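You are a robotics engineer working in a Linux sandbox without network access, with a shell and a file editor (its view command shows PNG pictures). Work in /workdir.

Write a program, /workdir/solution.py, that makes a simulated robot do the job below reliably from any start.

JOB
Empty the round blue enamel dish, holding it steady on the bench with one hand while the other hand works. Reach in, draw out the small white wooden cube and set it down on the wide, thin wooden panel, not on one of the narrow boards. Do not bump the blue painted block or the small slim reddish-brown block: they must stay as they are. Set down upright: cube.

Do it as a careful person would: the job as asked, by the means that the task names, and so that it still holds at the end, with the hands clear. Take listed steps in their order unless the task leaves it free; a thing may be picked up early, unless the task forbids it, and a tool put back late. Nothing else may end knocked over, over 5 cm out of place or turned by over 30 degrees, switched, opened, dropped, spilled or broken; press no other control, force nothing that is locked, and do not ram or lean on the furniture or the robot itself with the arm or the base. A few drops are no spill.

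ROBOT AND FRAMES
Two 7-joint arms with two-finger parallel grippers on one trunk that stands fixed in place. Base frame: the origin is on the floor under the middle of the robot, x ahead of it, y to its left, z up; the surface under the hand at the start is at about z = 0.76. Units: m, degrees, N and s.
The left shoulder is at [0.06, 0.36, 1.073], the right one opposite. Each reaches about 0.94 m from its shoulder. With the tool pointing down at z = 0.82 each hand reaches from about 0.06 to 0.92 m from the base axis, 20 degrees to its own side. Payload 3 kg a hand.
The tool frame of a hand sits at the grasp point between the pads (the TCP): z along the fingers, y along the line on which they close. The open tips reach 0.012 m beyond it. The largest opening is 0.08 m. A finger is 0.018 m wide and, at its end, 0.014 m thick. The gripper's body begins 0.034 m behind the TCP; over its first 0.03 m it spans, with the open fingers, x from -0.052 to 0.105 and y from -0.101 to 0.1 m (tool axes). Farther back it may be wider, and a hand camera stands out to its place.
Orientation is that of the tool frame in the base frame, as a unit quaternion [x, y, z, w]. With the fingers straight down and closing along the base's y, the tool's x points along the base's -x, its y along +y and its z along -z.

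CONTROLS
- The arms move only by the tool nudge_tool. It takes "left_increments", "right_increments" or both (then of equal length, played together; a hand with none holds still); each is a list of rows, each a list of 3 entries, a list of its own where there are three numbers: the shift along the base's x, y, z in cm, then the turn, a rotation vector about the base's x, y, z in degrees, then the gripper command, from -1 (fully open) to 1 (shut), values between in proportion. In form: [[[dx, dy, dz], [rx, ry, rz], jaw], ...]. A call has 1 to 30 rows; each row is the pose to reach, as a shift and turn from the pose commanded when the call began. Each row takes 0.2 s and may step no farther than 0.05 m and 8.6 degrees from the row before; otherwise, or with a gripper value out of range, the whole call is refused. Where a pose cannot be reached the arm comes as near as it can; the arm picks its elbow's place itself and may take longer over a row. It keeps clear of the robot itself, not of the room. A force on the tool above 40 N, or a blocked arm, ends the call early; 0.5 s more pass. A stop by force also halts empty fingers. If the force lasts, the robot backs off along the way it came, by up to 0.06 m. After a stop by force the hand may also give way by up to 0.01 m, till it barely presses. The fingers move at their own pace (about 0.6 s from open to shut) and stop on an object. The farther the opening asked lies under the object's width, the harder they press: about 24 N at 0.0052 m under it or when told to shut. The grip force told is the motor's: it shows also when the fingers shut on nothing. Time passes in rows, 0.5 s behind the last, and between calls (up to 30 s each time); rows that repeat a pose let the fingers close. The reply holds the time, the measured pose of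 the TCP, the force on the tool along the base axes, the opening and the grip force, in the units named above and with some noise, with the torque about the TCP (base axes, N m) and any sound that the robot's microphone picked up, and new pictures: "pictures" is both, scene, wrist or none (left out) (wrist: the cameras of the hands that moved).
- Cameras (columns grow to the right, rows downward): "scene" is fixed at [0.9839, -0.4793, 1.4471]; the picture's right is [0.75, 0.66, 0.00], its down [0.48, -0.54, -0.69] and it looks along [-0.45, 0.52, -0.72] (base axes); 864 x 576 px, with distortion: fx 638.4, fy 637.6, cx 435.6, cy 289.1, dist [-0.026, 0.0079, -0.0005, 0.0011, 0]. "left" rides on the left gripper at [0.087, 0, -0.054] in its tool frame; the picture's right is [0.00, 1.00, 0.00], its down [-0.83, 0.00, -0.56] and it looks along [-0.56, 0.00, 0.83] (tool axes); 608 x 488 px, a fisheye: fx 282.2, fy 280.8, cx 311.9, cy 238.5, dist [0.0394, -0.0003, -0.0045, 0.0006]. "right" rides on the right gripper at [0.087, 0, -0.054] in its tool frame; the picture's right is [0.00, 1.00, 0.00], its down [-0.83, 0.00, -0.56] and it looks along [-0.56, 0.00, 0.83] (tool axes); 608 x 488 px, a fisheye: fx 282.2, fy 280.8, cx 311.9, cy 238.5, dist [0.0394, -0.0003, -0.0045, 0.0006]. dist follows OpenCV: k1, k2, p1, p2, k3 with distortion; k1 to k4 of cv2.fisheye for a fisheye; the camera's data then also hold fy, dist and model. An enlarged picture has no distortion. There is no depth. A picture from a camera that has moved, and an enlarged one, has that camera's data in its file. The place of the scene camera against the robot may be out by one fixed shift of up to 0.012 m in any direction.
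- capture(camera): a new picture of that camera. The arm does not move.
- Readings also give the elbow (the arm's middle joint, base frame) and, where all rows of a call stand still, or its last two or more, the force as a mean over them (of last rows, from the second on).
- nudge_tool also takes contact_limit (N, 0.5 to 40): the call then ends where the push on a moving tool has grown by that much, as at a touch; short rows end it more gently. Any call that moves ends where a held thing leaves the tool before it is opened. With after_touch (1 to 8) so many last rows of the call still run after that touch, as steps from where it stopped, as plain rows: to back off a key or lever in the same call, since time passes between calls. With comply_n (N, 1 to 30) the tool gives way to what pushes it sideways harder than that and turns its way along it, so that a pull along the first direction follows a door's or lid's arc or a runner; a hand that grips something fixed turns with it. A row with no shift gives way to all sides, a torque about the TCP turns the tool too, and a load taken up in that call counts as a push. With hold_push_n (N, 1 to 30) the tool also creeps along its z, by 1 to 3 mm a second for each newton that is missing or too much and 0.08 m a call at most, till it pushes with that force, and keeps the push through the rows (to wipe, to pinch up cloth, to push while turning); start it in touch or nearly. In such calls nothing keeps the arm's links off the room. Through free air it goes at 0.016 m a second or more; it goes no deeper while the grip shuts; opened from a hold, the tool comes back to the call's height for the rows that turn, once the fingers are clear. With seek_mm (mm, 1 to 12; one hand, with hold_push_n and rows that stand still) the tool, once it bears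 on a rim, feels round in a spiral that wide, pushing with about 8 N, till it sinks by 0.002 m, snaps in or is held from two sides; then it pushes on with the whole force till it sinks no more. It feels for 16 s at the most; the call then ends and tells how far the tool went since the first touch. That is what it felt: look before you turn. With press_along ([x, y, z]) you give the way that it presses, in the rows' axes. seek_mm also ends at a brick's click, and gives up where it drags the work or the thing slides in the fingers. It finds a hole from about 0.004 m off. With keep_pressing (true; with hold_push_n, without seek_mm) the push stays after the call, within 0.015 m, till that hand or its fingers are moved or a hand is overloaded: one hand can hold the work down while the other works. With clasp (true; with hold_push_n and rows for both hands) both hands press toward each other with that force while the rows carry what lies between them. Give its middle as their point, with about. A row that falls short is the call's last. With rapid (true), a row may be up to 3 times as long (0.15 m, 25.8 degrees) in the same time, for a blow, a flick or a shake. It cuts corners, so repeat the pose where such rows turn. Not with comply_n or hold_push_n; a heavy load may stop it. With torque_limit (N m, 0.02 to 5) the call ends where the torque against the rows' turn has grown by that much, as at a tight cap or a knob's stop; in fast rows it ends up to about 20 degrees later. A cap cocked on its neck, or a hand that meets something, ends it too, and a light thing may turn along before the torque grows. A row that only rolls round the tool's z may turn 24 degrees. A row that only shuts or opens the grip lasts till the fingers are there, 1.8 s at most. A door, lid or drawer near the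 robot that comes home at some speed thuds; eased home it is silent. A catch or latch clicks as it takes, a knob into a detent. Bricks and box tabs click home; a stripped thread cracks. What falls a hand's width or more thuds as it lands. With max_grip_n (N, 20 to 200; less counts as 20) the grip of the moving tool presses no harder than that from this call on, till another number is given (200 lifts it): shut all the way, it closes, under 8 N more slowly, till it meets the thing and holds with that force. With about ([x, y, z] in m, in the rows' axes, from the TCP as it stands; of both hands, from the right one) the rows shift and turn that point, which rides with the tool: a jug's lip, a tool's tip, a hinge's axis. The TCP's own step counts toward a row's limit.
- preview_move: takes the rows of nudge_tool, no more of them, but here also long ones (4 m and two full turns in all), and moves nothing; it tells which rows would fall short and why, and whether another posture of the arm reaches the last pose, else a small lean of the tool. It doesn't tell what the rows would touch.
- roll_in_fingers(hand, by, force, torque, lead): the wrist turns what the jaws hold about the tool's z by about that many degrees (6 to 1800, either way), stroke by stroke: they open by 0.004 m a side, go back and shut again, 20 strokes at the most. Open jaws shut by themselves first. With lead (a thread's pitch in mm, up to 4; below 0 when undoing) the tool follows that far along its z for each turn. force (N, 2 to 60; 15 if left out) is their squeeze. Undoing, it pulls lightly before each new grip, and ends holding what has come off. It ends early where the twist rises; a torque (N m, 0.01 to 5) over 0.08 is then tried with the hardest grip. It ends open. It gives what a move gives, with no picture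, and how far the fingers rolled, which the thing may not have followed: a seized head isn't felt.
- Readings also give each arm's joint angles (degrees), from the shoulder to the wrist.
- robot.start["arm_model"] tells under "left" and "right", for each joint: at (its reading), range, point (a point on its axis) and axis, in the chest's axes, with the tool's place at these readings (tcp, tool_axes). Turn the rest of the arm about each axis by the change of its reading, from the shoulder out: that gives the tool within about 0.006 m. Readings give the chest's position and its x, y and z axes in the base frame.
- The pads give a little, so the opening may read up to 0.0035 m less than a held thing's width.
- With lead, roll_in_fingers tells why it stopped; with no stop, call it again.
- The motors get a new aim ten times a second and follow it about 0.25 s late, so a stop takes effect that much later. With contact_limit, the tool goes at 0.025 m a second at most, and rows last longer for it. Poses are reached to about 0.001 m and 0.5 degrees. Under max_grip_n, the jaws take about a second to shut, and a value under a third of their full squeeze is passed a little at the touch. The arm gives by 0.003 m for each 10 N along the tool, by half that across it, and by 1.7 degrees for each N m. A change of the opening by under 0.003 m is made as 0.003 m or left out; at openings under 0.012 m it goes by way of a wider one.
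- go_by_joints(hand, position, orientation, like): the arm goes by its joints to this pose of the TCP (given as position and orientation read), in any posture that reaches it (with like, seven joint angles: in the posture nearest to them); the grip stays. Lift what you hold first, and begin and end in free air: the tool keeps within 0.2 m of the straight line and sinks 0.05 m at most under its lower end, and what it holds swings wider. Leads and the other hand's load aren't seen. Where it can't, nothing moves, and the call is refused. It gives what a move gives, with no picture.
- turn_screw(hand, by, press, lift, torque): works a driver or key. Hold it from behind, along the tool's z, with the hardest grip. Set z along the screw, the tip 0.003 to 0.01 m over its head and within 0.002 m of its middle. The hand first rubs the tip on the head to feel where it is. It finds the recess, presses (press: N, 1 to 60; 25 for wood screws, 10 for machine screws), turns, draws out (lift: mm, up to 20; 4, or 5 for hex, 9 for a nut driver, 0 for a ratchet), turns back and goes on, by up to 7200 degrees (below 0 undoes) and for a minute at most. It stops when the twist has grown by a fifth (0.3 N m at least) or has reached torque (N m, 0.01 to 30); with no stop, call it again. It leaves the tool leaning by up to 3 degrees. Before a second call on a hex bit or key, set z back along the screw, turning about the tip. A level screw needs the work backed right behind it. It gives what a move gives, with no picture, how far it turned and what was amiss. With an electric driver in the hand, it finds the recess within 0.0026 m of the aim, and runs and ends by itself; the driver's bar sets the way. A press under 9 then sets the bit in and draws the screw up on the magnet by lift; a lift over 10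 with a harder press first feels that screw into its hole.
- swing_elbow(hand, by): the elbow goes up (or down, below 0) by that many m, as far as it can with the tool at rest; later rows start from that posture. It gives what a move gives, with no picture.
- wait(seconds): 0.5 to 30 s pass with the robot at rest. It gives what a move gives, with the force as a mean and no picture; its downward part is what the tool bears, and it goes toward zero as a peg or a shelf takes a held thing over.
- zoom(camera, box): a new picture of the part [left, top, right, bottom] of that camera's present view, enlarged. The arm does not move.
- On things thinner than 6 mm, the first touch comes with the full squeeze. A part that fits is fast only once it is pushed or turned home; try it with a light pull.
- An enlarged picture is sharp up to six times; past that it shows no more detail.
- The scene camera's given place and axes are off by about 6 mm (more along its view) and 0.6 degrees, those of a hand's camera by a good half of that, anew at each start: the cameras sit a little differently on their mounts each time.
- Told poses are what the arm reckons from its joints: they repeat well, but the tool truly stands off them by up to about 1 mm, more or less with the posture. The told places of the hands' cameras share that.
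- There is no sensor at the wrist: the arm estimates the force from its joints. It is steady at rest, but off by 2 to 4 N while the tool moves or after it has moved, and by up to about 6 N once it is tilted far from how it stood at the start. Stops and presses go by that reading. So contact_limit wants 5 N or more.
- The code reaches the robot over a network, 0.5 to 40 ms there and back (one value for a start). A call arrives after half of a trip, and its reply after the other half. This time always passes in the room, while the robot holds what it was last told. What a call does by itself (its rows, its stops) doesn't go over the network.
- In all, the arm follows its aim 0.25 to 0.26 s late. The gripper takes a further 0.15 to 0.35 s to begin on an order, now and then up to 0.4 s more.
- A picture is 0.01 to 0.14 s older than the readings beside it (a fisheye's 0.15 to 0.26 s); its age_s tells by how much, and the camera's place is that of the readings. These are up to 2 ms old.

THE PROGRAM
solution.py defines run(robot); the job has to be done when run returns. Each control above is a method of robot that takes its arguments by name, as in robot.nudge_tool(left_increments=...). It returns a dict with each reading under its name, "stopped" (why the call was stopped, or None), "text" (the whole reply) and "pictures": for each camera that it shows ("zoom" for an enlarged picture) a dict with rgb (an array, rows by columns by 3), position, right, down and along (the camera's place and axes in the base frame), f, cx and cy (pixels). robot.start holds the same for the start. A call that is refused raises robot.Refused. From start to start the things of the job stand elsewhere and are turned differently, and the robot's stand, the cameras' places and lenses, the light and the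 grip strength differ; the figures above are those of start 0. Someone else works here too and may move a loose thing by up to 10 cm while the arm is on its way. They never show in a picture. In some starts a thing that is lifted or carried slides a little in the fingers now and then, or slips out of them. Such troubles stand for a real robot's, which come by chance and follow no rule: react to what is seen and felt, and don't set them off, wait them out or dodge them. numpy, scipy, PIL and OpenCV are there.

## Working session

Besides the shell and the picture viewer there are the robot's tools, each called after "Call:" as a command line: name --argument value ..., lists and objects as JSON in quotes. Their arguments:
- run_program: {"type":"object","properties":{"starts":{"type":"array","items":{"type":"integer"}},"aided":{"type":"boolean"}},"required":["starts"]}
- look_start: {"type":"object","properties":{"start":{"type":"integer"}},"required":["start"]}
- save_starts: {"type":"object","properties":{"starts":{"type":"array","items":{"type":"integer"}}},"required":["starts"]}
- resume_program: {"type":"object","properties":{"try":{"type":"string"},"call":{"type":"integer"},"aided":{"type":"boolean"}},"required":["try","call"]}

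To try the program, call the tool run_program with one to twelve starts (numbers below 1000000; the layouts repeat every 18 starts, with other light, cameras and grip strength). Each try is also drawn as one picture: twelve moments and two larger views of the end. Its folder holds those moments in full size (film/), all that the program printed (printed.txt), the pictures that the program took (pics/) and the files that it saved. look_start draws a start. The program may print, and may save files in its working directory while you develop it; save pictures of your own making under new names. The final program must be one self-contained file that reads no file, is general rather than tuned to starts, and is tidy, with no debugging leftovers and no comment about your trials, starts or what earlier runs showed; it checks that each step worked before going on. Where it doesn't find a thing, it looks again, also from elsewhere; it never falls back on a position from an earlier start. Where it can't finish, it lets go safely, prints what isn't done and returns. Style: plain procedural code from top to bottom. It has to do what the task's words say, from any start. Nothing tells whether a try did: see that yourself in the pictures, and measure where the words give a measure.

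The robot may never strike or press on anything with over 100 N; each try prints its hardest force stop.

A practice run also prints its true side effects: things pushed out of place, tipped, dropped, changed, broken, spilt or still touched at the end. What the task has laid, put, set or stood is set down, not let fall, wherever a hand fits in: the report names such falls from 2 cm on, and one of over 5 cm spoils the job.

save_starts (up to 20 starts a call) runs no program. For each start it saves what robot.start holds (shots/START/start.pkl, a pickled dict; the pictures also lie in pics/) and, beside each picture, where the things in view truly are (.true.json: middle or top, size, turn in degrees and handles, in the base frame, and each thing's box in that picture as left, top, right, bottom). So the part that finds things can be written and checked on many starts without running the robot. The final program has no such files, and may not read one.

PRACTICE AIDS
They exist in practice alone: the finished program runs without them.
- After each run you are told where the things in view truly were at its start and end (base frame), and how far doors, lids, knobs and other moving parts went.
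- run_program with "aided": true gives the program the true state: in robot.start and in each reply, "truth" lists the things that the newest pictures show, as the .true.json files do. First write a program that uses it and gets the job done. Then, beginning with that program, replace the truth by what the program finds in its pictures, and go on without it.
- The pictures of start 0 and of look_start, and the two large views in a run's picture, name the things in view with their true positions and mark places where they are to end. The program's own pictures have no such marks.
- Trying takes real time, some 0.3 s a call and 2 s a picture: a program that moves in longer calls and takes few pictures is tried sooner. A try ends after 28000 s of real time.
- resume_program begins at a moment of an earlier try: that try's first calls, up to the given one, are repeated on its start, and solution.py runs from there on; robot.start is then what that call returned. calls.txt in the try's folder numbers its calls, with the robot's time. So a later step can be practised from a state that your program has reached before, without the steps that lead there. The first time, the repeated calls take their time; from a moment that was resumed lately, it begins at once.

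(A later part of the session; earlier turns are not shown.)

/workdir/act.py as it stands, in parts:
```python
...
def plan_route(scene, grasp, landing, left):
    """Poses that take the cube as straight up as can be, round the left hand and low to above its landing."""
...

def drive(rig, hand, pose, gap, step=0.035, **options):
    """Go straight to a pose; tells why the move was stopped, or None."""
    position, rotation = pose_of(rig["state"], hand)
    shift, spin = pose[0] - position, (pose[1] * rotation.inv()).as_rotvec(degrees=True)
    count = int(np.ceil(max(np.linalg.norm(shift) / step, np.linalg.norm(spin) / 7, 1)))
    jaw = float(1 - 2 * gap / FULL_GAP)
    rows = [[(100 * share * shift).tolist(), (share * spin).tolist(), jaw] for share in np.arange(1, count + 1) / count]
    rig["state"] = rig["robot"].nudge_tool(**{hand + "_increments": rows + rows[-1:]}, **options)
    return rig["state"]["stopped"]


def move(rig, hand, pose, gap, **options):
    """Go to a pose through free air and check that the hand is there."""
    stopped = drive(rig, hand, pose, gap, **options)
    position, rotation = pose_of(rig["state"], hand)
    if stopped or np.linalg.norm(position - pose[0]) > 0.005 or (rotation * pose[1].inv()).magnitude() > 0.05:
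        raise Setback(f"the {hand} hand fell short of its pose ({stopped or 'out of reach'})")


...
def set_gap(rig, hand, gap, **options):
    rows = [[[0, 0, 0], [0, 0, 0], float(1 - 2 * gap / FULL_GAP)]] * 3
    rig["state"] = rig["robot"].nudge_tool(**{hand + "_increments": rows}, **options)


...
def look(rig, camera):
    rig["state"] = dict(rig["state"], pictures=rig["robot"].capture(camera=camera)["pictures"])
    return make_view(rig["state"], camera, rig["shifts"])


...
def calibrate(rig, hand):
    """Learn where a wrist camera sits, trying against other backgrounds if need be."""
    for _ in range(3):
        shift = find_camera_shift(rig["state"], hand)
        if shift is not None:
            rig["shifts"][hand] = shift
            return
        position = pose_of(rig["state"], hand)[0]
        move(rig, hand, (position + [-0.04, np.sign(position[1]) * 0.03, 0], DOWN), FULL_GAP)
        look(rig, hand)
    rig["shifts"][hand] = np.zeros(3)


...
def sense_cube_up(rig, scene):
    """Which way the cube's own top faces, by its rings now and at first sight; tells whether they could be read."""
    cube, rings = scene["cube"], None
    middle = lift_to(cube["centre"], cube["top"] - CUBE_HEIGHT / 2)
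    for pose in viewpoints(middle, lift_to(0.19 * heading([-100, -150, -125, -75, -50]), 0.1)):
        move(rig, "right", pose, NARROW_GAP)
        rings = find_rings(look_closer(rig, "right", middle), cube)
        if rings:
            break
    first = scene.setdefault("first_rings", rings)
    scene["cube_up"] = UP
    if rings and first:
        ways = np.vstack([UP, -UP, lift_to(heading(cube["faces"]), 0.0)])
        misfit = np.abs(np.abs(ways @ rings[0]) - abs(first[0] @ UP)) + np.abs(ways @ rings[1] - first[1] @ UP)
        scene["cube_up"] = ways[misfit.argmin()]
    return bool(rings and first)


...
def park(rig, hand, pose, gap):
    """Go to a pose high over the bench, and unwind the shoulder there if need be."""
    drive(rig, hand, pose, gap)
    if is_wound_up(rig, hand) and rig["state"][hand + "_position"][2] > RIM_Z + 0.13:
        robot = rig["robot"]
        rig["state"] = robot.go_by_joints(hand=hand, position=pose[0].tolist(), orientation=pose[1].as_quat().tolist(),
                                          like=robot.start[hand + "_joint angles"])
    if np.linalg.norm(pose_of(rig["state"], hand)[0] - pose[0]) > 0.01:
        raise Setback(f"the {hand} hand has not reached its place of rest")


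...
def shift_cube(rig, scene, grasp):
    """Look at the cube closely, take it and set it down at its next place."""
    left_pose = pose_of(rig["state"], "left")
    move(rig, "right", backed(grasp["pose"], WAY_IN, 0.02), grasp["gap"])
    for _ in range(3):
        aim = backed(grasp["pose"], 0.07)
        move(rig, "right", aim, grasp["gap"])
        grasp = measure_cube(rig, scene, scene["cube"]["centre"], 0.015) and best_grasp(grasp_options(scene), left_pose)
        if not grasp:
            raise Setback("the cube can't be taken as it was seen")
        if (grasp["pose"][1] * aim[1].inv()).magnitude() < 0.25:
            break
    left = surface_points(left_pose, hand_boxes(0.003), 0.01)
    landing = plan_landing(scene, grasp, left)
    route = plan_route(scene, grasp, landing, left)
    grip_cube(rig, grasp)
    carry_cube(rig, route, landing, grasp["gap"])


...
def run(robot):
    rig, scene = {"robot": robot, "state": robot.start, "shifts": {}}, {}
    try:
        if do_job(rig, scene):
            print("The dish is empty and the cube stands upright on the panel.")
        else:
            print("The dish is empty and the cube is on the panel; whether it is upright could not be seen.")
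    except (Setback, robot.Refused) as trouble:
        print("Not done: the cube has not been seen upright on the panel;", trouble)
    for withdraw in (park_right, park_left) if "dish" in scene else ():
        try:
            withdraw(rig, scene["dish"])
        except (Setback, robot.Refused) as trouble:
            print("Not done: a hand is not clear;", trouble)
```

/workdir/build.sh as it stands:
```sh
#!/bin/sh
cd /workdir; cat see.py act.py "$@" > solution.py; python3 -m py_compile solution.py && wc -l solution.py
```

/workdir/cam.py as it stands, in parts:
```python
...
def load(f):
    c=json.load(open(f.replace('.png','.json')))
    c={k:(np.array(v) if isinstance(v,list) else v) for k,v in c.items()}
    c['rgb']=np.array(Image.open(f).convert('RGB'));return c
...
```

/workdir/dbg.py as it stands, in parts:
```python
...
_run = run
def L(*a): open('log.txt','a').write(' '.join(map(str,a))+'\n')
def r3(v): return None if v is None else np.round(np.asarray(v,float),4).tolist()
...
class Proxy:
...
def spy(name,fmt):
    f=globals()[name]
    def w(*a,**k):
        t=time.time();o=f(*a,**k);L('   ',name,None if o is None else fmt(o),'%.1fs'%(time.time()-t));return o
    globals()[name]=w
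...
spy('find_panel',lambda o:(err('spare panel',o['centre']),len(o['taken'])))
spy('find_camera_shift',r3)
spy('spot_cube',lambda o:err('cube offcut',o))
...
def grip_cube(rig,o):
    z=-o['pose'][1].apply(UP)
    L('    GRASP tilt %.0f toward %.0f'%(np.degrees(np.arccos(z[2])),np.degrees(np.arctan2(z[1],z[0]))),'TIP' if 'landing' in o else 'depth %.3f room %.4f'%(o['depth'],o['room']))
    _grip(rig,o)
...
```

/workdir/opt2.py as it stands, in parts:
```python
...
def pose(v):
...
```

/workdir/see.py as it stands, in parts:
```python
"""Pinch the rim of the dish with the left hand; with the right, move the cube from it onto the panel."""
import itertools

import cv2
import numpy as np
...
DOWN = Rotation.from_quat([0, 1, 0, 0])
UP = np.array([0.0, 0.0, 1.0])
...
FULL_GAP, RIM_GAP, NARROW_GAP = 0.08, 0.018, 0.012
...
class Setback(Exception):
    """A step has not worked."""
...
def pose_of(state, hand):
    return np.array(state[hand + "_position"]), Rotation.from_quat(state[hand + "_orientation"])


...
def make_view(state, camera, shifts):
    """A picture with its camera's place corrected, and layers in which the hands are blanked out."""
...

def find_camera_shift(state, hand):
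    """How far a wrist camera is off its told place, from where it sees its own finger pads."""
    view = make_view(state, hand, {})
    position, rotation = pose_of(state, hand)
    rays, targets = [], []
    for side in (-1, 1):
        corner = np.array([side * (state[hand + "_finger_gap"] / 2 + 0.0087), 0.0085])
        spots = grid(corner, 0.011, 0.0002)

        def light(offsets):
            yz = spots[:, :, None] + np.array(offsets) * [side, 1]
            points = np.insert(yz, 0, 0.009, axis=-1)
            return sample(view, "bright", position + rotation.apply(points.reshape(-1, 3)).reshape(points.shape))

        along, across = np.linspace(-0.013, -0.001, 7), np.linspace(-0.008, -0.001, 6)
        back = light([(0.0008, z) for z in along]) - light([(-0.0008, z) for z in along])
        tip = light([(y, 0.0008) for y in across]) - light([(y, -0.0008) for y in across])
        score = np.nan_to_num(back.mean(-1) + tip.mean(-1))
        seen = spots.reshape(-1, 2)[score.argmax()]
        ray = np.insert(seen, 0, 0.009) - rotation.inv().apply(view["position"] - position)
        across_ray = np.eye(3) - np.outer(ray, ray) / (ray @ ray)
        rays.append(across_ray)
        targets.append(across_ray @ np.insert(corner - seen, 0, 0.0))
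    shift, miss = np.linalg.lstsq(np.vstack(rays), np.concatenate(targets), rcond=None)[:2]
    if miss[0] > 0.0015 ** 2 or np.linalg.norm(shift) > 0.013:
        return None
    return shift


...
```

```bash
cd /workdir && python3 - <<'EOF'
import re
def sub(path, old, new):
    s=open(path).read(); assert s.count(old)==1,(path,old,s.count(old)); open(path,'w').write(s.replace(old,new))
def where(t):
    return [p for p in('see.py','act.py') if t in open(p).read()][0]
def rep(old,new): sub(where(old),old,new)

rep('''import itertools

import cv2''','''import contextlib
import itertools

import cv2''')

rep('''def find_camera_shift(state, hand):
    """How far a wrist camera is off its told place, from where it sees its own finger pads."""
    view = make_view(state, hand, {})
''','''def find_camera_shift(view, state, hand):
    """How far a wrist camera is off its told place by its view of its finger pads, and how far the two disagree."""
''')
rep('''    if miss[0] > 0.0015 ** 2 or np.linalg.norm(shift) > 0.013:
        return None
    return shift
''','''    return shift, np.sqrt(miss.sum())
''')
rep('''    for _ in range(3):
        shift = find_camera_shift(rig["state"], hand)
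        if shift is not None:
            rig["shifts"][hand] = shift
            return
        position = pose_of(rig["state"], hand)[0]
        move(rig, hand, (position + [-0.04, np.sign(position[1]) * 0.03, 0], DOWN), FULL_GAP)
        look(rig, hand)
    rig["shifts"][hand] = np.zeros(3)
''','''    best, least_miss = np.zeros(3), 0.0015
    for attempt in range(4):
        if attempt:
            position = pose_of(rig["state"], hand)[0]
            drive(rig, hand, (position + [-0.04, np.sign(position[1]) * 0.02, 0], DOWN), FULL_GAP)
        shift, miss = find_camera_shift(look(rig, hand), rig["state"], hand)
        if miss < least_miss and np.linalg.norm(shift) < 0.013:
            best, least_miss = shift, miss
        if least_miss < 0.0007:
            break
    rig["shifts"][hand] = best
''')

rep('''def drive(rig, hand, pose, gap, step=0.035, **options):''','''def jaw_command(gap):
    return float(np.clip(1 - 2 * gap / FULL_GAP, -1, 1))


def drive(rig, hand, pose, gap, step=0.035, **options):''')
rep('''    jaw = float(1 - 2 * gap / FULL_GAP)
''','''    jaw = jaw_command(gap)
''')
rep('''[[[0, 0, 0], [0, 0, 0], float(1 - 2 * gap / FULL_GAP)]] * 3''','''[[[0, 0, 0], [0, 0, 0], jaw_command(gap)]] * 3''')

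rep('''        robot = rig["robot"]
        rig["state"] = robot.go_by_joints(hand=hand, position=pose[0].tolist(), orientation=pose[1].as_quat().tolist(),
                                          like=robot.start[hand + "_joint angles"])
''','''        robot = rig["robot"]
        with contextlib.suppress(robot.Refused):
            rig["state"] = robot.go_by_joints(hand=hand, like=robot.start[hand + "_joint angles"],
                                              position=pose[0].tolist(), orientation=pose[1].as_quat().tolist())
''')

rep('''by its rings now and at first sight; tells whether they could be read."""''','''by its rings now and when untouched; tells whether they could be read."""''')
rep('''    first = scene.setdefault("first_rings", rings)
    scene["cube_up"] = UP
''','''    if scene["untouched"] and not scene["first_rings"]:
        scene["first_rings"] = rings
    first, scene["cube_up"] = scene["first_rings"], UP
''')
rep('''    route = plan_route(scene, grasp, landing, left)
    grip_cube(rig, grasp)
''','''    route = plan_route(scene, grasp, landing, left)
    scene["untouched"] = False
    grip_cube(rig, grasp)
''')
rep('''    rig, scene = {"robot": robot, "state": robot.start, "shifts": {}}, {}
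''','''    rig = {"robot": robot, "state": robot.start, "shifts": {}}
    scene = {"untouched": True, "first_rings": None}
''')
sub('dbg.py',"spy('find_camera_shift',r3)","spy('find_camera_shift',lambda o:(r3(o[0]),r3(o[1])))")
EOF
./build.sh && diff keep/v3.py solution.py; awk 'length>120' solution.py
python3 - <<'EOF'
import pickle,glob
for d in sorted(glob.glob('/workdir/shots/*'),key=lambda s:int(s.split('/')[-1])):
    st=pickle.load(open(d+'/start.pkl','rb')); print(d.split('/')[-1],st['left_position'],st['right_position'],st['left_orientation'],st['right_orientation'])
EOF
cat lg.py
```

```text
853 solution.py
1a2
> import contextlib
134,136c135,136
< def find_camera_shift(state, hand):
<     """How far a wrist camera is off its told place, from where it sees its own finger pads."""
<     view = make_view(state, hand, {})
---
> def find_camera_shift(view, state, hand):
>     """How far a wrist camera is off its told place by its view of its finger pads, and how far the two disagree."""
158,160c158
<     if miss[0] > 0.0015 ** 2 or np.linalg.norm(shift) > 0.013:
<         return None
<     return shift
---
>     return shift, np.sqrt(miss.sum())
529a528,531
> def jaw_command(gap):
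>     return float(np.clip(1 - 2 * gap / FULL_GAP, -1, 1))
> 
> 
535c537
<     jaw = float(1 - 2 * gap / FULL_GAP)
---
>     jaw = jaw_command(gap)
559c561
<     rows = [[[0, 0, 0], [0, 0, 0], float(1 - 2 * gap / FULL_GAP)]] * 3
---
>     rows = [[[0, 0, 0], [0, 0, 0], jaw_command(gap)]] * 3
591,599c593,603
<     for _ in range(3):
<         shift = find_camera_shift(rig["state"], hand)
<         if shift is not None:
<             rig["shifts"][hand] = shift
<             return
<         position = pose_of(rig["state"], hand)[0]
<         move(rig, hand, (position + [-0.04, np.sign(position[1]) * 0.03, 0], DOWN), FULL_GAP)
<         look(rig, hand)
<     rig["shifts"][hand] = np.zeros(3)
---
>     best, least_miss = np.zeros(3), 0.0015
>     for attempt in range(4):
>         if attempt:
>             position = pose_of(rig["state"], hand)[0]
>             drive(rig, hand, (position + [-0.04, np.sign(position[1]) * 0.02, 0], DOWN), FULL_GAP)
>         shift, miss = find_camera_shift(look(rig, hand), rig["state"], hand)
>         if miss < least_miss and np.linalg.norm(shift) < 0.013:
>             best, least_miss = shift, miss
>         if least_miss < 0.0007:
>             break
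>     rig["shifts"][hand] = best
653c657
<     """Which way the cube's own top faces, by its rings now and at first sight; tells whether they could be read."""
---
>     """Which way the cube's own top faces, by its rings now and when untouched; tells whether they could be read."""
661,662c665,667
<     first = scene.setdefault("first_rings", rings)
<     scene["cube_up"] = UP
---
>     if scene["untouched"] and not scene["first_rings"]:
>         scene["first_rings"] = rings
>     first, scene["cube_up"] = scene["first_rings"], UP
683,684c688,690
<         rig["state"] = robot.go_by_joints(hand=hand, position=pose[0].tolist(), orientation=pose[1].as_quat().tolist(),
<                                           like=robot.start[hand + "_joint angles"])
---
>         with contextlib.suppress(robot.Refused):
>             rig["state"] = robot.go_by_joints(hand=hand, like=robot.start[hand + "_joint angles"],
>                                               position=pose[0].tolist(), orientation=pose[1].as_quat().tolist())
778a785
>     scene["untouched"] = False
833c840,841
<     rig, scene = {"robot": robot, "state": robot.start, "shifts": {}}, {}
---
>     rig = {"robot": robot, "state": robot.start, "shifts": {}}
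>     scene = {"untouched": True, "first_rings": None}
0 [0.5711, 0.1839, 1.0168] [0.5794, -0.2518, 1.0088] [0.0, 1.0, 0.0, 0.0] [0.0, 1.0, 0.0, 0.0]
1 [0.5122, 0.2405, 0.9845] [0.547, -0.2988, 1.071] [-0.001, 1.0, 0.0, 0.0] [0.0, 1.0, 0.0, 0.0]
2 [0.488, 0.2183, 1.0228] [0.484, -0.1991, 1.078] [0.001, 1.0, 0.0, 0.001] [-0.001, 1.0, 0.001, 0.001]
3 [0.5078, 0.1754, 1.0336] [0.5815, -0.2228, 1.0192] [0.002, 1.0, 0.0, 0.0] [0.0, 1.0, 0.0, -0.001]
4 [0.5313, 0.1831, 1.0463] [0.4986, -0.2136, 1.0821] [0.0, 1.0, 0.0, -0.001] [0.0, 1.0, 0.0, 0.0]
5 [0.4585, 0.2533, 1.0519] [0.4657, -0.2267, 1.0217] [0.0, 1.0, 0.0, 0.0] [0.0, 1.0, 0.0, 0.0]
6 [0.6111, 0.2313, 1.0331] [0.4943, -0.1723, 1.0414] [0.0, 1.0, 0.0, 0.001] [0.001, 1.0, 0.0, 0.001]
7 [0.5794, 0.2779, 1.0589] [0.477, -0.2365, 1.0045] [0.0, 1.0, 0.0, 0.001] [0.0, 1.0, 0.0, 0.0]
8 [0.4911, 0.2076, 1.0905] [0.6505, -0.194, 1.0414] [0.0, 1.0, 0.0, 0.0] [0.001, 1.0, 0.001, -0.001]
9 [0.4692, 0.2879, 1.0207] [0.5621, -0.1351, 1.0211] [0.001, 1.0, 0.0, -0.001] [0.0, 1.0, 0.0, 0.0]
10 [0.5041, 0.2493, 1.0153] [0.6085, -0.2887, 1.0091] [0.0, 1.0, 0.0, -0.001] [0.0, 1.0, 0.0, 0.0]
11 [0.4636, 0.3043, 1.0209] [0.4893, -0.1791, 1.0086] [0.001, 1.0, 0.0, 0.0] [-0.001, 1.0, 0.0, 0.001]
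12 [0.5847, 0.2222, 1.0386] [0.5718, -0.199, 1.0247] [0.0, 1.0, 0.0, 0.0] [0.0, 1.0, 0.0, -0.001]
13 [0.5549, 0.1613, 1.0191] [0.4631, -0.2481, 0.9961] [0.0, 1.0, 0.0, 0.0] [0.0, 1.0, 0.0, 0.0]
14 [0.5831, 0.345, 1.0075] [0.5505, -0.1689, 1.0331] [0.0, 1.0, 0.0, -0.001] [0.0, 1.0, 0.0, 0.0]
15 [0.5758, 0.2772, 1.0562] [0.6632, -0.2038, 1.0573] [0.0, 1.0, 0.0, 0.0] [0.0, 1.0, 0.0, 0.0]
16 [0.5052, 0.2653, 0.9998] [0.502, -0.2214, 0.993] [0.0, 1.0, 0.0, 0.0] [0.0, 1.0, 0.0, 0.0]
17 [0.6093, 0.2734, 1.0269] [0.5707, -0.1647, 1.0799] [-0.001, 1.0, 0.0, 0.001] [-0.001, 1.0, -0.001, 0.001]
320 [0.6166, 0.3082, 1.0504] [0.6172, -0.2083, 1.0785] [0.001, 1.0, 0.0, 0.0] [0.0, 1.0, 0.0, 0.0]
import sys,re
# compact digest of dev logs
for run in sys.argv[1:]:
    o=[]
    for l in open(f'runs/{run}/log.txt').read().split('\n'):
        a=l.split()
        if not a: continue
        if not a[0].isdigit():
            if a[0]=='find_camera_shift' and a[1]!='None': continue
            t=re.sub(r' [\d.]+s$','',l.strip()).replace('find_','').replace('.0,',',').replace('.0]',']').replace('0.8180000000000001','.818').replace(', ',',')
            if a[0]=='find_cube': t=re.sub(r',\[[^\]]*\]\)',')',t)
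            if a[0]=='take_cube': t='GRASP '+re.sub(r"'pose': \(\[[^\]]*\],|'|: ",' ',t[9:])
            if a[0] in('plan_route','find_panel','find_dish','spot_cube','plan_landing') and a[1]!='None': continue
            if a[0]=='find_cube' and a[1]!='None': t='cube'+t[t.index('['):t.index(']')+1]
            o.append(t)
        elif 'hold_dish/set_gap' in l: o.append('PINCH '+re.search(r'gap [\d.]+ [\d.]+',l).group(0))
        elif 'stopped' in l and 'carry_cube right' not in l: o.append('STOP#%s %s %s'%(a[0],a[3],l[l.index('stopped')+25:][:45]))
    print(run,'|'.join(o))
```

```bash
cd /workdir && cat > x4.py <<'EOF'


# fuzz: the program's own detectors and steps fail at random so that the retry branches run
import random
RNG = random.Random()
COUNT = {}
def flaky(name, chance, first=0, result=None, error=False):
    f = globals()[name]
    def w(*a, **k):
        COUNT[name] = COUNT.get(name, 0) + 1
        if COUNT[name] <= first or RNG.random() < chance:
            L('    FUZZ', name)
            if error: raise Setback('fuzz ' + name)
            return result
        return f(*a, **k)
    globals()[name] = w
def hook(s, name, k, who):
    if name == 'go_by_joints' and RNG.random() < 0.5 or name in ('nudge_tool', 'zoom') and s.n > 16 and RNG.random() < 0.015:
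        L('    FUZZ refused', name); raise s.Refused('fuzz')
def run(robot):
    RNG.seed(int(robot.start['left_position'][0] * 1e4))
    flaky('find_camera_shift', 0.4, RNG.choice((0, 1, 3)), (np.zeros(3), 0.003))
    flaky('find_dish', 0.2, RNG.choice((0, 3, 7)))
    flaky('find_panel', 0.3, RNG.choice((0, 2, 5)))
    flaky('spot_cube', 0.25)
    flaky('find_cube', 0.25, RNG.choice((0, 3)))
    flaky('find_rings', 0.3, RNG.choice((0, 5)))
    flaky('reach_in', 0.15, error=True)
    flaky('carry_cube', 0.25, error=True)
    p = Proxy(robot); p.hook = hook
    _run(p)
EOF
./build.sh dbg.py x4.py
```

```text
943 solution.py
```

Call:
save_starts --starts '[500,501,502,503,504,505,506,507,508,509,510,511,512,513,514,515,516,517,518,519]'

```text
shots/500: start.pkl, pics/000_scene.true.json, pics/000_right.true.json, pics/000_left.true.json
shots/501: start.pkl, pics/000_scene.true.json, pics/000_right.true.json, pics/000_left.true.json
shots/502: start.pkl, pics/000_scene.true.json, pics/000_right.true.json, pics/000_left.true.json
shots/503: start.pkl, pics/000_scene.true.json, pics/000_right.true.json, pics/000_left.true.json
shots/504: start.pkl, pics/000_scene.true.json, pics/000_right.true.json, pics/000_left.true.json
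shots/505: start.pkl, pics/000_scene.true.json, pics/000_right.true.json, pics/000_left.true.json
shots/506: start.pkl, pics/000_scene.true.json, pics/000_right.true.json, pics/000_left.true.json
shots/507: start.pkl, pics/000_scene.true.json, pics/000_right.true.json, pics/000_left.true.json
shots/508: start.pkl, pics/000_scene.true.json, pics/000_right.true.json, pics/000_left.true.json
shots/509: start.pkl, pics/000_scene.true.json, pics/000_right.true.json, pics/000_left.true.json
shots/510: start.pkl, pics/000_scene.true.json, pics/000_right.true.json, pics/000_left.true.json
shots/511: start.pkl, pics/000_scene.true.json, pics/000_right.true.json, pics/000_left.true.json
shots/512: start.pkl, pics/000_scene.true.json, pics/000_right.true.json, pics/000_left.true.json
shots/513: start.pkl, pics/000_scene.true.json, pics/000_right.true.json, pics/000_left.true.json
shots/514: start.pkl, pics/000_scene.true.json, pics/000_right.true.json, pics/000_left.true.json
shots/515: start.pkl, pics/000_scene.true.json, pics/000_right.true.json, pics/000_left.true.json
shots/516: start.pkl, pics/000_scene.true.json, pics/000_right.true.json, pics/000_left.true.json
shots/517: start.pkl, pics/000_scene.true.json, pics/000_right.true.json, pics/000_left.true.json
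shots/518: start.pkl, pics/000_scene.true.json, pics/000_right.true.json, pics/000_left.true.json
shots/519: start.pkl, pics/000_scene.true.json, pics/000_right.true.json, pics/000_left.true.json
```

Call:
run_program --starts '[320,500,501,502,503,504]' --aided true

```text
start 320: the program ran to its end; ended at 88 s after 93 calls; force stops 0; side effects: none; picture: runs/029_start320/film.png
truly, at the start (base frame, m): enamel dish middle [0.436, 0.02, 0.778], turned -90.0 degrees; cube offcut middle [0.437, 0.019, 0.784], turned -90.0 degrees; spare panel top top [0.671, 0.02, 0.778], turned -90.0 degrees; painted offcut middle [0.666, 0.159, 0.793], turned -90.0 degrees; slim offcut middle [0.673, -0.122, 0.788], turned -90.0 degrees; sanding block middle [0.616, 0.35, 0.775], turned -5.0 degrees; yellow tape lock middle [0.613, -0.245, 0.799], slid to 0.0 (shut 0.0, open 0.01); front nail middle [0.766, 0.365, 0.818], slid to 0.0 (shut 0.0, open 0.029); yellow tape measure middle [0.606, -0.285, 0.795], turned 80.0 degrees; yellow tape hook middle [0.608, -0.273, 0.769], slid to -0.0 (shut 0.0, open 0.554); middle nail middle [0.826, 0.365, 0.818], slid to 0.0 (shut 0.0, open 0.029); nailed block middle [0.826, 0.365, 0.782], turned 0.0 degrees; back nail middle [0.886, 0.365, 0.818], slid to 0.0 (shut 0.0, open 0.029); red pencil middle [0.746, -0.33, 0.764], turned -10.0 degrees; spare panel middle [0.671, 0.02, 0.769], turned -89.0 degrees; felt waxing block middle [0.871, -0.28, 0.774], turned -80.0 degrees
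truly, at the end (base frame, m): enamel dish middle [0.434, 0.02, 0.778], turned -92.0 degrees; cube offcut middle [0.628, 0.008, 0.798], turned -94.0 degrees; spare panel top top [0.671, 0.02, 0.778], turned -90.0 degrees; painted offcut middle [0.666, 0.159, 0.793], turned -90.0 degrees; slim offcut middle [0.673, -0.122, 0.788], turned -90.0 degrees; yellow tape lock middle [0.613, -0.245, 0.799], slid to 0.0 (shut 0.0, open 0.01); yellow tape measure middle [0.606, -0.285, 0.795], turned 80.0 degrees; yellow tape hook middle [0.608, -0.273, 0.769], slid to -0.0 (shut 0.0, open 0.554); sanding block middle [0.616, 0.35, 0.775], turned -5.0 degrees; front nail middle [0.766, 0.365, 0.818], slid to 0.0 (shut 0.0, open 0.029); spare panel middle [0.671, 0.02, 0.769], turned -89.0 degrees; red pencil middle [0.746, -0.33, 0.764], turned -10.0 degrees; middle nail middle [0.826, 0.365, 0.818], slid to 0.0 (shut 0.0, open 0.029); small try square middle [0.793, -0.47, 0.765], turned 0.0 degrees; sundries drawer middle [0.543, 0.04, 0.632], slid to 0.0 (shut 0.0, open 0.32); nailed block middle [0.826, 0.365, 0.782], turned 0.0 degrees
truly, parts that move: yellow tape lock slides from 0 (shut) to 10 (open) mm: 0 at the start, 0 to 0 on the way, 0 at the end; front nail slides from 0 (shut) to 29 (open) mm: 0 at the start, 0 to 0 on the way, 0 at the end; yellow tape hook slides from 0 (shut) to 554 (open) mm: -0 at the start, -0 to -0 on the way, -0 at the end; middle nail slides from 0 (shut) to 29 (open) mm: 0 at the start, 0 to 0 on the way, 0 at the end; back nail slides from 0 (shut) to 29 (open) mm: 0 at the start, 0 to 0 on the way, 0 at the end; tool drawer slides from 0 (shut) to 320 (open) mm: 0 at the start, 0 to 0 on the way, 0 at the end; sundries drawer slides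 from 0 (shut) to 320 (open) mm: 0 at the start, 0 to 0 on the way, 0 at the end
Trying again: the dish, the panel and the cube were not all made out
The dish is empty and the cube stands upright on the panel.

start 500: the program ran to its end; ended at 171 s after 192 calls; force stops 0; side effects: none; picture: runs/029_start500/film.png
truly, at the start (base frame, m): enamel dish middle [0.436, 0.02, 0.778], turned -90.0 degrees; cube offcut middle [0.437, 0.019, 0.784], turned -90.0 degrees; spare panel top top [0.671, 0.02, 0.778], turned -90.0 degrees; painted offcut middle [0.666, 0.159, 0.793], turned -90.0 degrees; slim offcut middle [0.673, -0.122, 0.788], turned -90.0 degrees; sanding block middle [0.616, 0.35, 0.775], turned -5.0 degrees; yellow tape lock middle [0.613, -0.245, 0.799], slid to 0.0 (shut 0.0, open 0.01); yellow tape measure middle [0.606, -0.285, 0.795], turned 80.0 degrees; front nail middle [0.766, 0.365, 0.818], slid to 0.0 (shut 0.0, open 0.029); yellow tape hook middle [0.608, -0.273, 0.769], slid to -0.0 (shut 0.0, open 0.554); red pencil middle [0.746, -0.33, 0.764], turned -10.0 degrees; middle nail middle [0.826, 0.365, 0.818], slid to 0.0 (shut 0.0, open 0.029); nailed block middle [0.826, 0.365, 0.782], turned 0.0 degrees; felt waxing block middle [0.871, -0.28, 0.774], turned -80.0 degrees; small try square middle [0.793, -0.47, 0.765], turned 0.0 degrees; back nail middle [0.886, 0.365, 0.818], slid to 0.0 (shut 0.0, open 0.029)
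truly, at the end (base frame, m): enamel dish middle [0.436, 0.02, 0.778], turned -90.0 degrees; cube offcut middle [0.437, 0.019, 0.784], turned -90.0 degrees; spare panel top top [0.671, 0.02, 0.778], turned -90.0 degrees; painted offcut middle [0.666, 0.159, 0.793], turned -90.0 degrees; slim offcut middle [0.673, -0.122, 0.788], turned -90.0 degrees; front nail middle [0.766, 0.365, 0.818], slid to 0.0 (shut 0.0, open 0.029); middle nail middle [0.826, 0.365, 0.818], slid to 0.0 (shut 0.0, open 0.029); sanding block middle [0.616, 0.35, 0.775], turned -5.0 degrees; spare panel middle [0.671, 0.02, 0.769], turned -89.0 degrees; nailed block middle [0.826, 0.365, 0.782], turned 0.0 degrees; back nail middle [0.886, 0.365, 0.818], slid to 0.0 (shut 0.0, open 0.029); yellow tape lock middle [0.613, -0.245, 0.799], slid to 0.0 (shut 0.0, open 0.01); planed board middle [0.851, 0.02, 0.775], turned -91.0 degrees; hammer middle [0.746, 0.5, 0.776], turned 3.0 degrees; yellow tape measure middle [0.606, -0.285, 0.795], turned 80.0 degrees; yellow tape hook middle [0.608, -0.273, 0.769], slid to -0.0 (shut 0.0, open 0.554)
truly, parts that move: yellow tape lock slides from 0 (shut) to 10 (open) mm: 0 at the start, 0 to 0 on the way, 0 at the end; front nail slides from 0 (shut) to 29 (open) mm: 0 at the start, 0 to 0 on the way, 0 at the end; yellow tape hook slides from 0 (shut) to 554 (open) mm: -0 at the start, -0 to -0 on the way, -0 at the end; middle nail slides from 0 (shut) to 29 (open) mm: 0 at the start, 0 to 0 on the way, 0 at the end; back nail slides from 0 (shut) to 29 (open) mm: 0 at the start, 0 to 0 on the way, 0 at the end; tool drawer slides from 0 (shut) to 320 (open) mm: 0 at the start, 0 to 0 on the way, 0 at the end
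Trying again: fuzz
Trying again: the dish, the panel and the cube were not all made out
Trying again: the dish, the panel and the cube were not all made out
Trying again: the dish, the panel and the cube were not all made out
Trying again: the dish, the panel and the cube were not all made out
Trying again: the dish, the panel and the cube were not all made out
Trying again: the dish, the panel and the cube were not all made out
Trying again: the dish, the panel and the cube were not all made out
Trying again: the dish, the panel and the cube were not all made out
Trying again: the dish, the panel and the cube were not all made out
Trying again: the dish, the panel and the cube were not all made out
Trying again: the dish, the panel and the cube were not all made out
Trying again: the dish, the panel and the cube were not all made out
Trying again: the dish, the panel and the cube were not all made out
Trying again: the dish, the panel and the cube were not all made out
Trying again: the dish, the panel and the cube were not all made out
Trying again: the dish, the panel and the cube were not all made out
Trying again: fuzz
Trying again: the dish, the panel and the cube were not all made out
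Trying again: the dish, the panel and the cube were not all made out
Trying again: the dish, the panel and the cube were not all made out
Trying again: the dish, the panel and the cube were not all made out
Trying again: fuzz
Trying again: the dish, the panel and the cube were not all made out
Trying again: the dish, the panel and the cube were not all made out
Trying again: the dish, the panel and the cube were not all made out
Trying again: the dish, the panel and the cube were not all made out
Trying again: the dish, the panel and the cube were not all made out
Trying again: the dish, the panel and the cube were not all made out
Trying again: the dish, the panel and the cube were not all made out
Not done: the cube has not been seen upright on the panel; too many steps have failed

start 501: the program ran to its end; ended at 133 s after 137 calls; force stops 0; side effects: none; picture: runs/029_start501/film.png
truly, at the start (base frame, m): enamel dish middle [0.453, 0.07, 0.778], turned -90.0 degrees; cube offcut middle [0.454, 0.069, 0.784], turned -90.0 degrees; spare panel top top [0.688, 0.07, 0.778], turned -90.0 degrees; painted offcut middle [0.683, 0.209, 0.793], turned -90.0 degrees; slim offcut middle [0.69, -0.072, 0.788], turned -90.0 degrees; yellow tape lock middle [0.63, -0.195, 0.799], slid to 0.0 (shut 0.0, open 0.01); sanding block middle [0.633, 0.4, 0.775], turned -5.0 degrees; yellow tape measure middle [0.623, -0.235, 0.795], turned 80.0 degrees; front nail middle [0.783, 0.415, 0.818], slid to 0.0 (shut 0.0, open 0.029); yellow tape hook middle [0.625, -0.223, 0.769], slid to -0.0 (shut 0.0, open 0.554); middle nail middle [0.843, 0.415, 0.818], slid to 0.0 (shut 0.0, open 0.029); spare panel middle [0.688, 0.07, 0.769], turned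 -89.0 degrees; nailed block middle [0.843, 0.415, 0.782], turned 0.0 degrees; back nail middle [0.903, 0.415, 0.818], slid to 0.0 (shut 0.0, open 0.029); red pencil middle [0.763, -0.28, 0.764], turned -10.0 degrees; hammer middle [0.763, 0.55, 0.776], turned 3.0 degrees
truly, at the end (base frame, m): enamel dish middle [0.451, 0.069, 0.778], turned -92.0 degrees; cube offcut middle [0.641, 0.052, 0.798], turned -93.0 degrees; spare panel top top [0.688, 0.07, 0.778], turned -90.0 degrees; painted offcut middle [0.683, 0.209, 0.793], turned -90.0 degrees; slim offcut middle [0.69, -0.072, 0.788], turned -90.0 degrees; yellow tape lock middle [0.63, -0.195, 0.799], slid to 0.0 (shut 0.0, open 0.01); yellow tape measure middle [0.623, -0.235, 0.795], turned 80.0 degrees; yellow tape hook middle [0.625, -0.223, 0.769], slid to -0.0 (shut 0.0, open 0.554); sanding block middle [0.633, 0.4, 0.775], turned -5.0 degrees; front nail middle [0.783, 0.415, 0.818], slid to 0.0 (shut 0.0, open 0.029); spare panel middle [0.688, 0.07, 0.769], turned -89.0 degrees; red pencil middle [0.763, -0.28, 0.764], turned -10.0 degrees; middle nail middle [0.843, 0.415, 0.818], slid to 0.0 (shut 0.0, open 0.029); nailed block middle [0.843, 0.415, 0.782], turned 0.0 degrees; sundries drawer middle [0.593, 0.09, 0.632], slid to 0.0 (shut 0.0, open 0.32)
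truly, parts that move: yellow tape lock slides from 0 (shut) to 10 (open) mm: 0 at the start, 0 to 0 on the way, 0 at the end; front nail slides from 0 (shut) to 29 (open) mm: 0 at the start, 0 to 0 on the way, 0 at the end; yellow tape hook slides from 0 (shut) to 554 (open) mm: -0 at the start, -0 to -0 on the way, -0 at the end; middle nail slides from 0 (shut) to 29 (open) mm: 0 at the start, 0 to 0 on the way, 0 at the end; back nail slides from 0 (shut) to 29 (open) mm: 0 at the start, 0 to 0 on the way, 0 at the end; sundries drawer slides from 0 (shut) to 320 (open) mm: 0 at the start, 0 to 0 on the way, 0 at the end
Trying again: the dish, the panel and the cube were not all made out
Trying again: the cube can't be taken as it was seen
Trying again: fuzz
Trying again: fuzz reach_in
Trying again: the cube can't be taken as it was seen
The dish is empty and the cube stands upright on the panel.

start 502: the program ran to its end; ended at 109 s after 115 calls; force stops 0; side effects: none; picture: runs/029_start502/film.png
truly, at the start (base frame, m): enamel dish middle [0.473, 0.02, 0.778], turned -90.0 degrees; cube offcut middle [0.474, 0.019, 0.784], turned -90.0 degrees; spare panel top top [0.708, 0.02, 0.778], turned -90.0 degrees; painted offcut middle [0.703, 0.159, 0.793], turned -90.0 degrees; slim offcut middle [0.71, -0.122, 0.788], turned -90.0 degrees; yellow tape lock middle [0.65, -0.245, 0.799], slid to 0.0 (shut 0.0, open 0.01); yellow tape measure middle [0.643, -0.285, 0.795], turned 80.0 degrees; yellow tape hook middle [0.645, -0.273, 0.769], slid to -0.0 (shut 0.0, open 0.554); sanding block middle [0.653, 0.35, 0.775], turned -5.0 degrees; front nail middle [0.803, 0.365, 0.818], slid to 0.0 (shut 0.0, open 0.029); middle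 nail middle [0.863, 0.365, 0.818], slid to 0.0 (shut 0.0, open 0.029); spare panel middle [0.708, 0.02, 0.769], turned -89.0 degrees; nailed block middle [0.863, 0.365, 0.782], turned 0.0 degrees; red pencil middle [0.783, -0.33, 0.764], turned -10.0 degrees; back nail middle [0.923, 0.365, 0.818], slid to 0.0 (shut 0.0, open 0.029); sundries drawer middle [0.593, 0.04, 0.632], slid to 0.0 (shut 0.0, open 0.32)
truly, at the end (base frame, m): enamel dish middle [0.471, 0.02, 0.778], turned -92.0 degrees; cube offcut middle [0.664, 0.007, 0.798], turned -92.0 degrees; spare panel top top [0.708, 0.02, 0.778], turned -90.0 degrees; painted offcut middle [0.703, 0.159, 0.793], turned -90.0 degrees; slim offcut middle [0.71, -0.122, 0.788], turned -90.0 degrees; yellow tape lock middle [0.65, -0.245, 0.799], slid to 0.0 (shut 0.0, open 0.01); yellow tape measure middle [0.643, -0.285, 0.795], turned 80.0 degrees; yellow tape hook middle [0.645, -0.273, 0.769], slid to -0.0 (shut 0.0, open 0.554); sanding block middle [0.653, 0.35, 0.775], turned -5.0 degrees; front nail middle [0.803, 0.365, 0.818], slid to 0.0 (shut 0.0, open 0.029); spare panel middle [0.708, 0.02, 0.769], turned -89.0 degrees; red pencil middle [0.783, -0.33, 0.764], turned -10.0 degrees; middle nail middle [0.863, 0.365, 0.818], slid to 0.0 (shut 0.0, open 0.029); small try square middle [0.843, -0.47, 0.765], turned 0.0 degrees; sundries drawer middle [0.593, 0.04, 0.632], slid to 0.0 (shut 0.0, open 0.32); nailed block middle [0.863, 0.365, 0.782], turned 0.0 degrees
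truly, parts that move: yellow tape lock slides from 0 (shut) to 10 (open) mm: 0 at the start, 0 to 0 on the way, 0 at the end; yellow tape hook slides from 0 (shut) to 554 (open) mm: -0 at the start, -0 to -0 on the way, -0 at the end; front nail slides from 0 (shut) to 29 (open) mm: 0 at the start, 0 to 0 on the way, 0 at the end; middle nail slides from 0 (shut) to 29 (open) mm: 0 at the start, 0 to 0 on the way, 0 at the end; back nail slides from 0 (shut) to 29 (open) mm: 0 at the start, 0 to 0 on the way, 0 at the end; sundries drawer slides from 0 (shut) to 320 (open) mm: 0 at the start, 0 to 0 on the way, 0 at the end; tool drawer slides from 0 (shut) to 320 (open) mm: 0 at the start, 0 to 0 on the way, 0 at the end
Trying again: the dish, the panel and the cube were not all made out
Trying again: the dish, the panel and the cube were not all made out
Trying again: the cube can't be taken as it was seen
Trying again: fuzz
The dish is empty and the cube stands upright on the panel.

start 503: the program ran to its end; ended at 132 s after 141 calls; force stops 0; side effects: none; picture: runs/029_start503/film.png
truly, at the start (base frame, m): enamel dish middle [0.466, 0.02, 0.778], turned -90.0 degrees; cube offcut middle [0.467, 0.019, 0.784], turned -90.0 degrees; spare panel top top [0.701, 0.02, 0.778], turned -90.0 degrees; painted offcut middle [0.696, 0.159, 0.793], turned -90.0 degrees; slim offcut middle [0.703, -0.122, 0.788], turned -90.0 degrees; yellow tape lock middle [0.643, -0.245, 0.799], slid to 0.0 (shut 0.0, open 0.01); yellow tape measure middle [0.636, -0.285, 0.795], turned 80.0 degrees; yellow tape hook middle [0.638, -0.273, 0.769], slid to -0.0 (shut 0.0, open 0.554); sanding block middle [0.646, 0.35, 0.775], turned -5.0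 degrees; front nail middle [0.796, 0.365, 0.818], slid to 0.0 (shut 0.0, open 0.029); spare panel middle [0.701, 0.02, 0.769], turned -89.0 degrees; red pencil middle [0.776, -0.33, 0.764], turned -10.0 degrees; small try square middle [0.793, -0.47, 0.765], turned 0.0 degrees; middle nail middle [0.856, 0.365, 0.818], slid to 0.0 (shut 0.0, open 0.029); nailed block middle [0.856, 0.365, 0.782], turned 0.0 degrees; back nail middle [0.916, 0.365, 0.818], slid to 0.0 (shut 0.0, open 0.029)
truly, at the end (base frame, m): enamel dish middle [0.465, 0.019, 0.778], turned -92.0 degrees; cube offcut middle [0.655, 0.004, 0.798], turned -94.0 degrees; spare panel top top [0.701, 0.02, 0.778], turned -90.0 degrees; painted offcut middle [0.696, 0.159, 0.793], turned -90.0 degrees; slim offcut middle [0.703, -0.122, 0.788], turned -90.0 degrees; yellow tape lock middle [0.643, -0.245, 0.799], slid to 0.0 (shut 0.0, open 0.01); yellow tape measure middle [0.636, -0.285, 0.795], turned 80.0 degrees; yellow tape hook middle [0.638, -0.273, 0.769], slid to -0.0 (shut 0.0, open 0.554); sanding block middle [0.646, 0.35, 0.775], turned -5.0 degrees; front nail middle [0.796, 0.365, 0.818], slid to 0.0 (shut 0.0, open 0.029); spare panel middle [0.701, 0.02, 0.769], turned -89.0 degrees; red pencil middle [0.776, -0.33, 0.764], turned -10.0 degrees; small try square middle [0.793, -0.47, 0.765], turned 0.0 degrees; middle nail middle [0.856, 0.365, 0.818], slid to 0.0 (shut 0.0, open 0.029); nailed block middle [0.856, 0.365, 0.782], turned 0.0 degrees
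truly, parts that move: yellow tape lock slides from 0 (shut) to 10 (open) mm: 0 at the start, 0 to 0 on the way, 0 at the end; yellow tape hook slides from 0 (shut) to 554 (open) mm: -0 at the start, -0 to -0 on the way, -0 at the end; front nail slides from 0 (shut) to 29 (open) mm: 0 at the start, 0 to 0 on the way, 0 at the end; middle nail slides from 0 (shut) to 29 (open) mm: 0 at the start, 0 to 0 on the way, 0 at the end; back nail slides from 0 (shut) to 29 (open) mm: 0 at the start, 0 to 0 on the way, 0 at the end; sundries drawer slides from 0 (shut) to 320 (open) mm: 0 at the start, 0 to 0 on the way, 0 at the end; tool drawer slides from 0 (shut) to 320 (open) mm: 0 at the start, 0 to 0 on the way, 0 at the end
Trying again: the dish, the panel and the cube were not all made out
Trying again: fuzz
Trying again: fuzz reach_in
Trying again: fuzz carry_cube
The dish is empty and the cube stands upright on the panel.

start 504: the program ran to its end; ended at 85 s after 85 calls; force stops 0; side effects: none; picture: runs/029_start504/film.png
truly, at the start (base frame, m): enamel dish middle [0.5, 0.007, 0.778], turned -90.0 degrees; cube offcut middle [0.501, 0.006, 0.784], turned -90.0 degrees; spare panel top top [0.735, 0.007, 0.778], turned -90.0 degrees; painted offcut middle [0.73, 0.146, 0.793], turned -90.0 degrees; slim offcut middle [0.737, -0.135, 0.788], turned -90.0 degrees; yellow tape lock middle [0.677, -0.258, 0.799], slid to 0.0 (shut 0.0, open 0.01); yellow tape measure middle [0.67, -0.298, 0.795], turned 80.0 degrees; yellow tape hook middle [0.672, -0.286, 0.769], slid to -0.0 (shut 0.0, open 0.554); sanding block middle [0.68, 0.337, 0.775], turned -5.0 degrees; red pencil middle [0.81, -0.343, 0.764], turned -10.0 degrees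; spare panel middle [0.735, 0.007, 0.769], turned -89.0 degrees; front nail middle [0.83, 0.352, 0.818], slid to 0.0 (shut 0.0, open 0.029); small try square middle [0.793, -0.52, 0.765], turned 0.0 degrees; felt waxing block middle [0.935, -0.293, 0.774], turned -80.0 degrees; middle nail middle [0.89, 0.352, 0.818], slid to 0.0 (shut 0.0, open 0.029); nailed block middle [0.89, 0.352, 0.782], turned 0.0 degrees
truly, at the end (base frame, m): enamel dish middle [0.499, 0.007, 0.778], turned -90.0 degrees; cube offcut middle [0.694, -0.003, 0.798], turned -93.0 degrees; spare panel top top [0.735, 0.007, 0.778], turned -90.0 degrees; painted offcut middle [0.73, 0.146, 0.793], turned -90.0 degrees; slim offcut middle [0.737, -0.135, 0.788], turned -90.0 degrees; yellow tape lock middle [0.677, -0.258, 0.799], slid to 0.0 (shut 0.0, open 0.01); yellow tape measure middle [0.67, -0.298, 0.795], turned 80.0 degrees; yellow tape hook middle [0.672, -0.286, 0.769], slid to -0.0 (shut 0.0, open 0.554); sanding block middle [0.68, 0.337, 0.775], turned -5.0 degrees; front nail middle [0.83, 0.352, 0.818], slid to 0.0 (shut 0.0, open 0.029); spare panel middle [0.735, 0.007, 0.769], turned -89.0 degrees; red pencil middle [0.81, -0.343, 0.764], turned -10.0 degrees; small try square middle [0.793, -0.52, 0.765], turned 0.0 degrees; middle nail middle [0.89, 0.352, 0.818], slid to 0.0 (shut 0.0, open 0.029); nailed block middle [0.89, 0.352, 0.782], turned 0.0 degrees
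truly, parts that move: yellow tape lock slides from 0 (shut) to 10 (open) mm: 0 at the start, 0 to 0 on the way, 0 at the end; yellow tape hook slides from 0 (shut) to 554 (open) mm: -0 at the start, -0 to -0 on the way, -0 at the end; front nail slides from 0 (shut) to 29 (open) mm: 0 at the start, 0 to 0 on the way, 0 at the end; middle nail slides from 0 (shut) to 29 (open) mm: 0 at the start, 0 to 0 on the way, 0 at the end; back nail slides from 0 (shut) to 29 (open) mm: 0 at the start, 0 to 0 on the way, 0 at the end; sundries drawer slides from 0 (shut) to 320 (open) mm: 0 at the start, 0 to 0 on the way, 0 at the end; tool drawer slides from 0 (shut) to 320 (open) mm: 0 at the start, 0 to 0 on the way, 0 at the end
Trying again: the dish, the panel and the cube were not all made out
The dish is empty and the cube stands upright on the panel.
```

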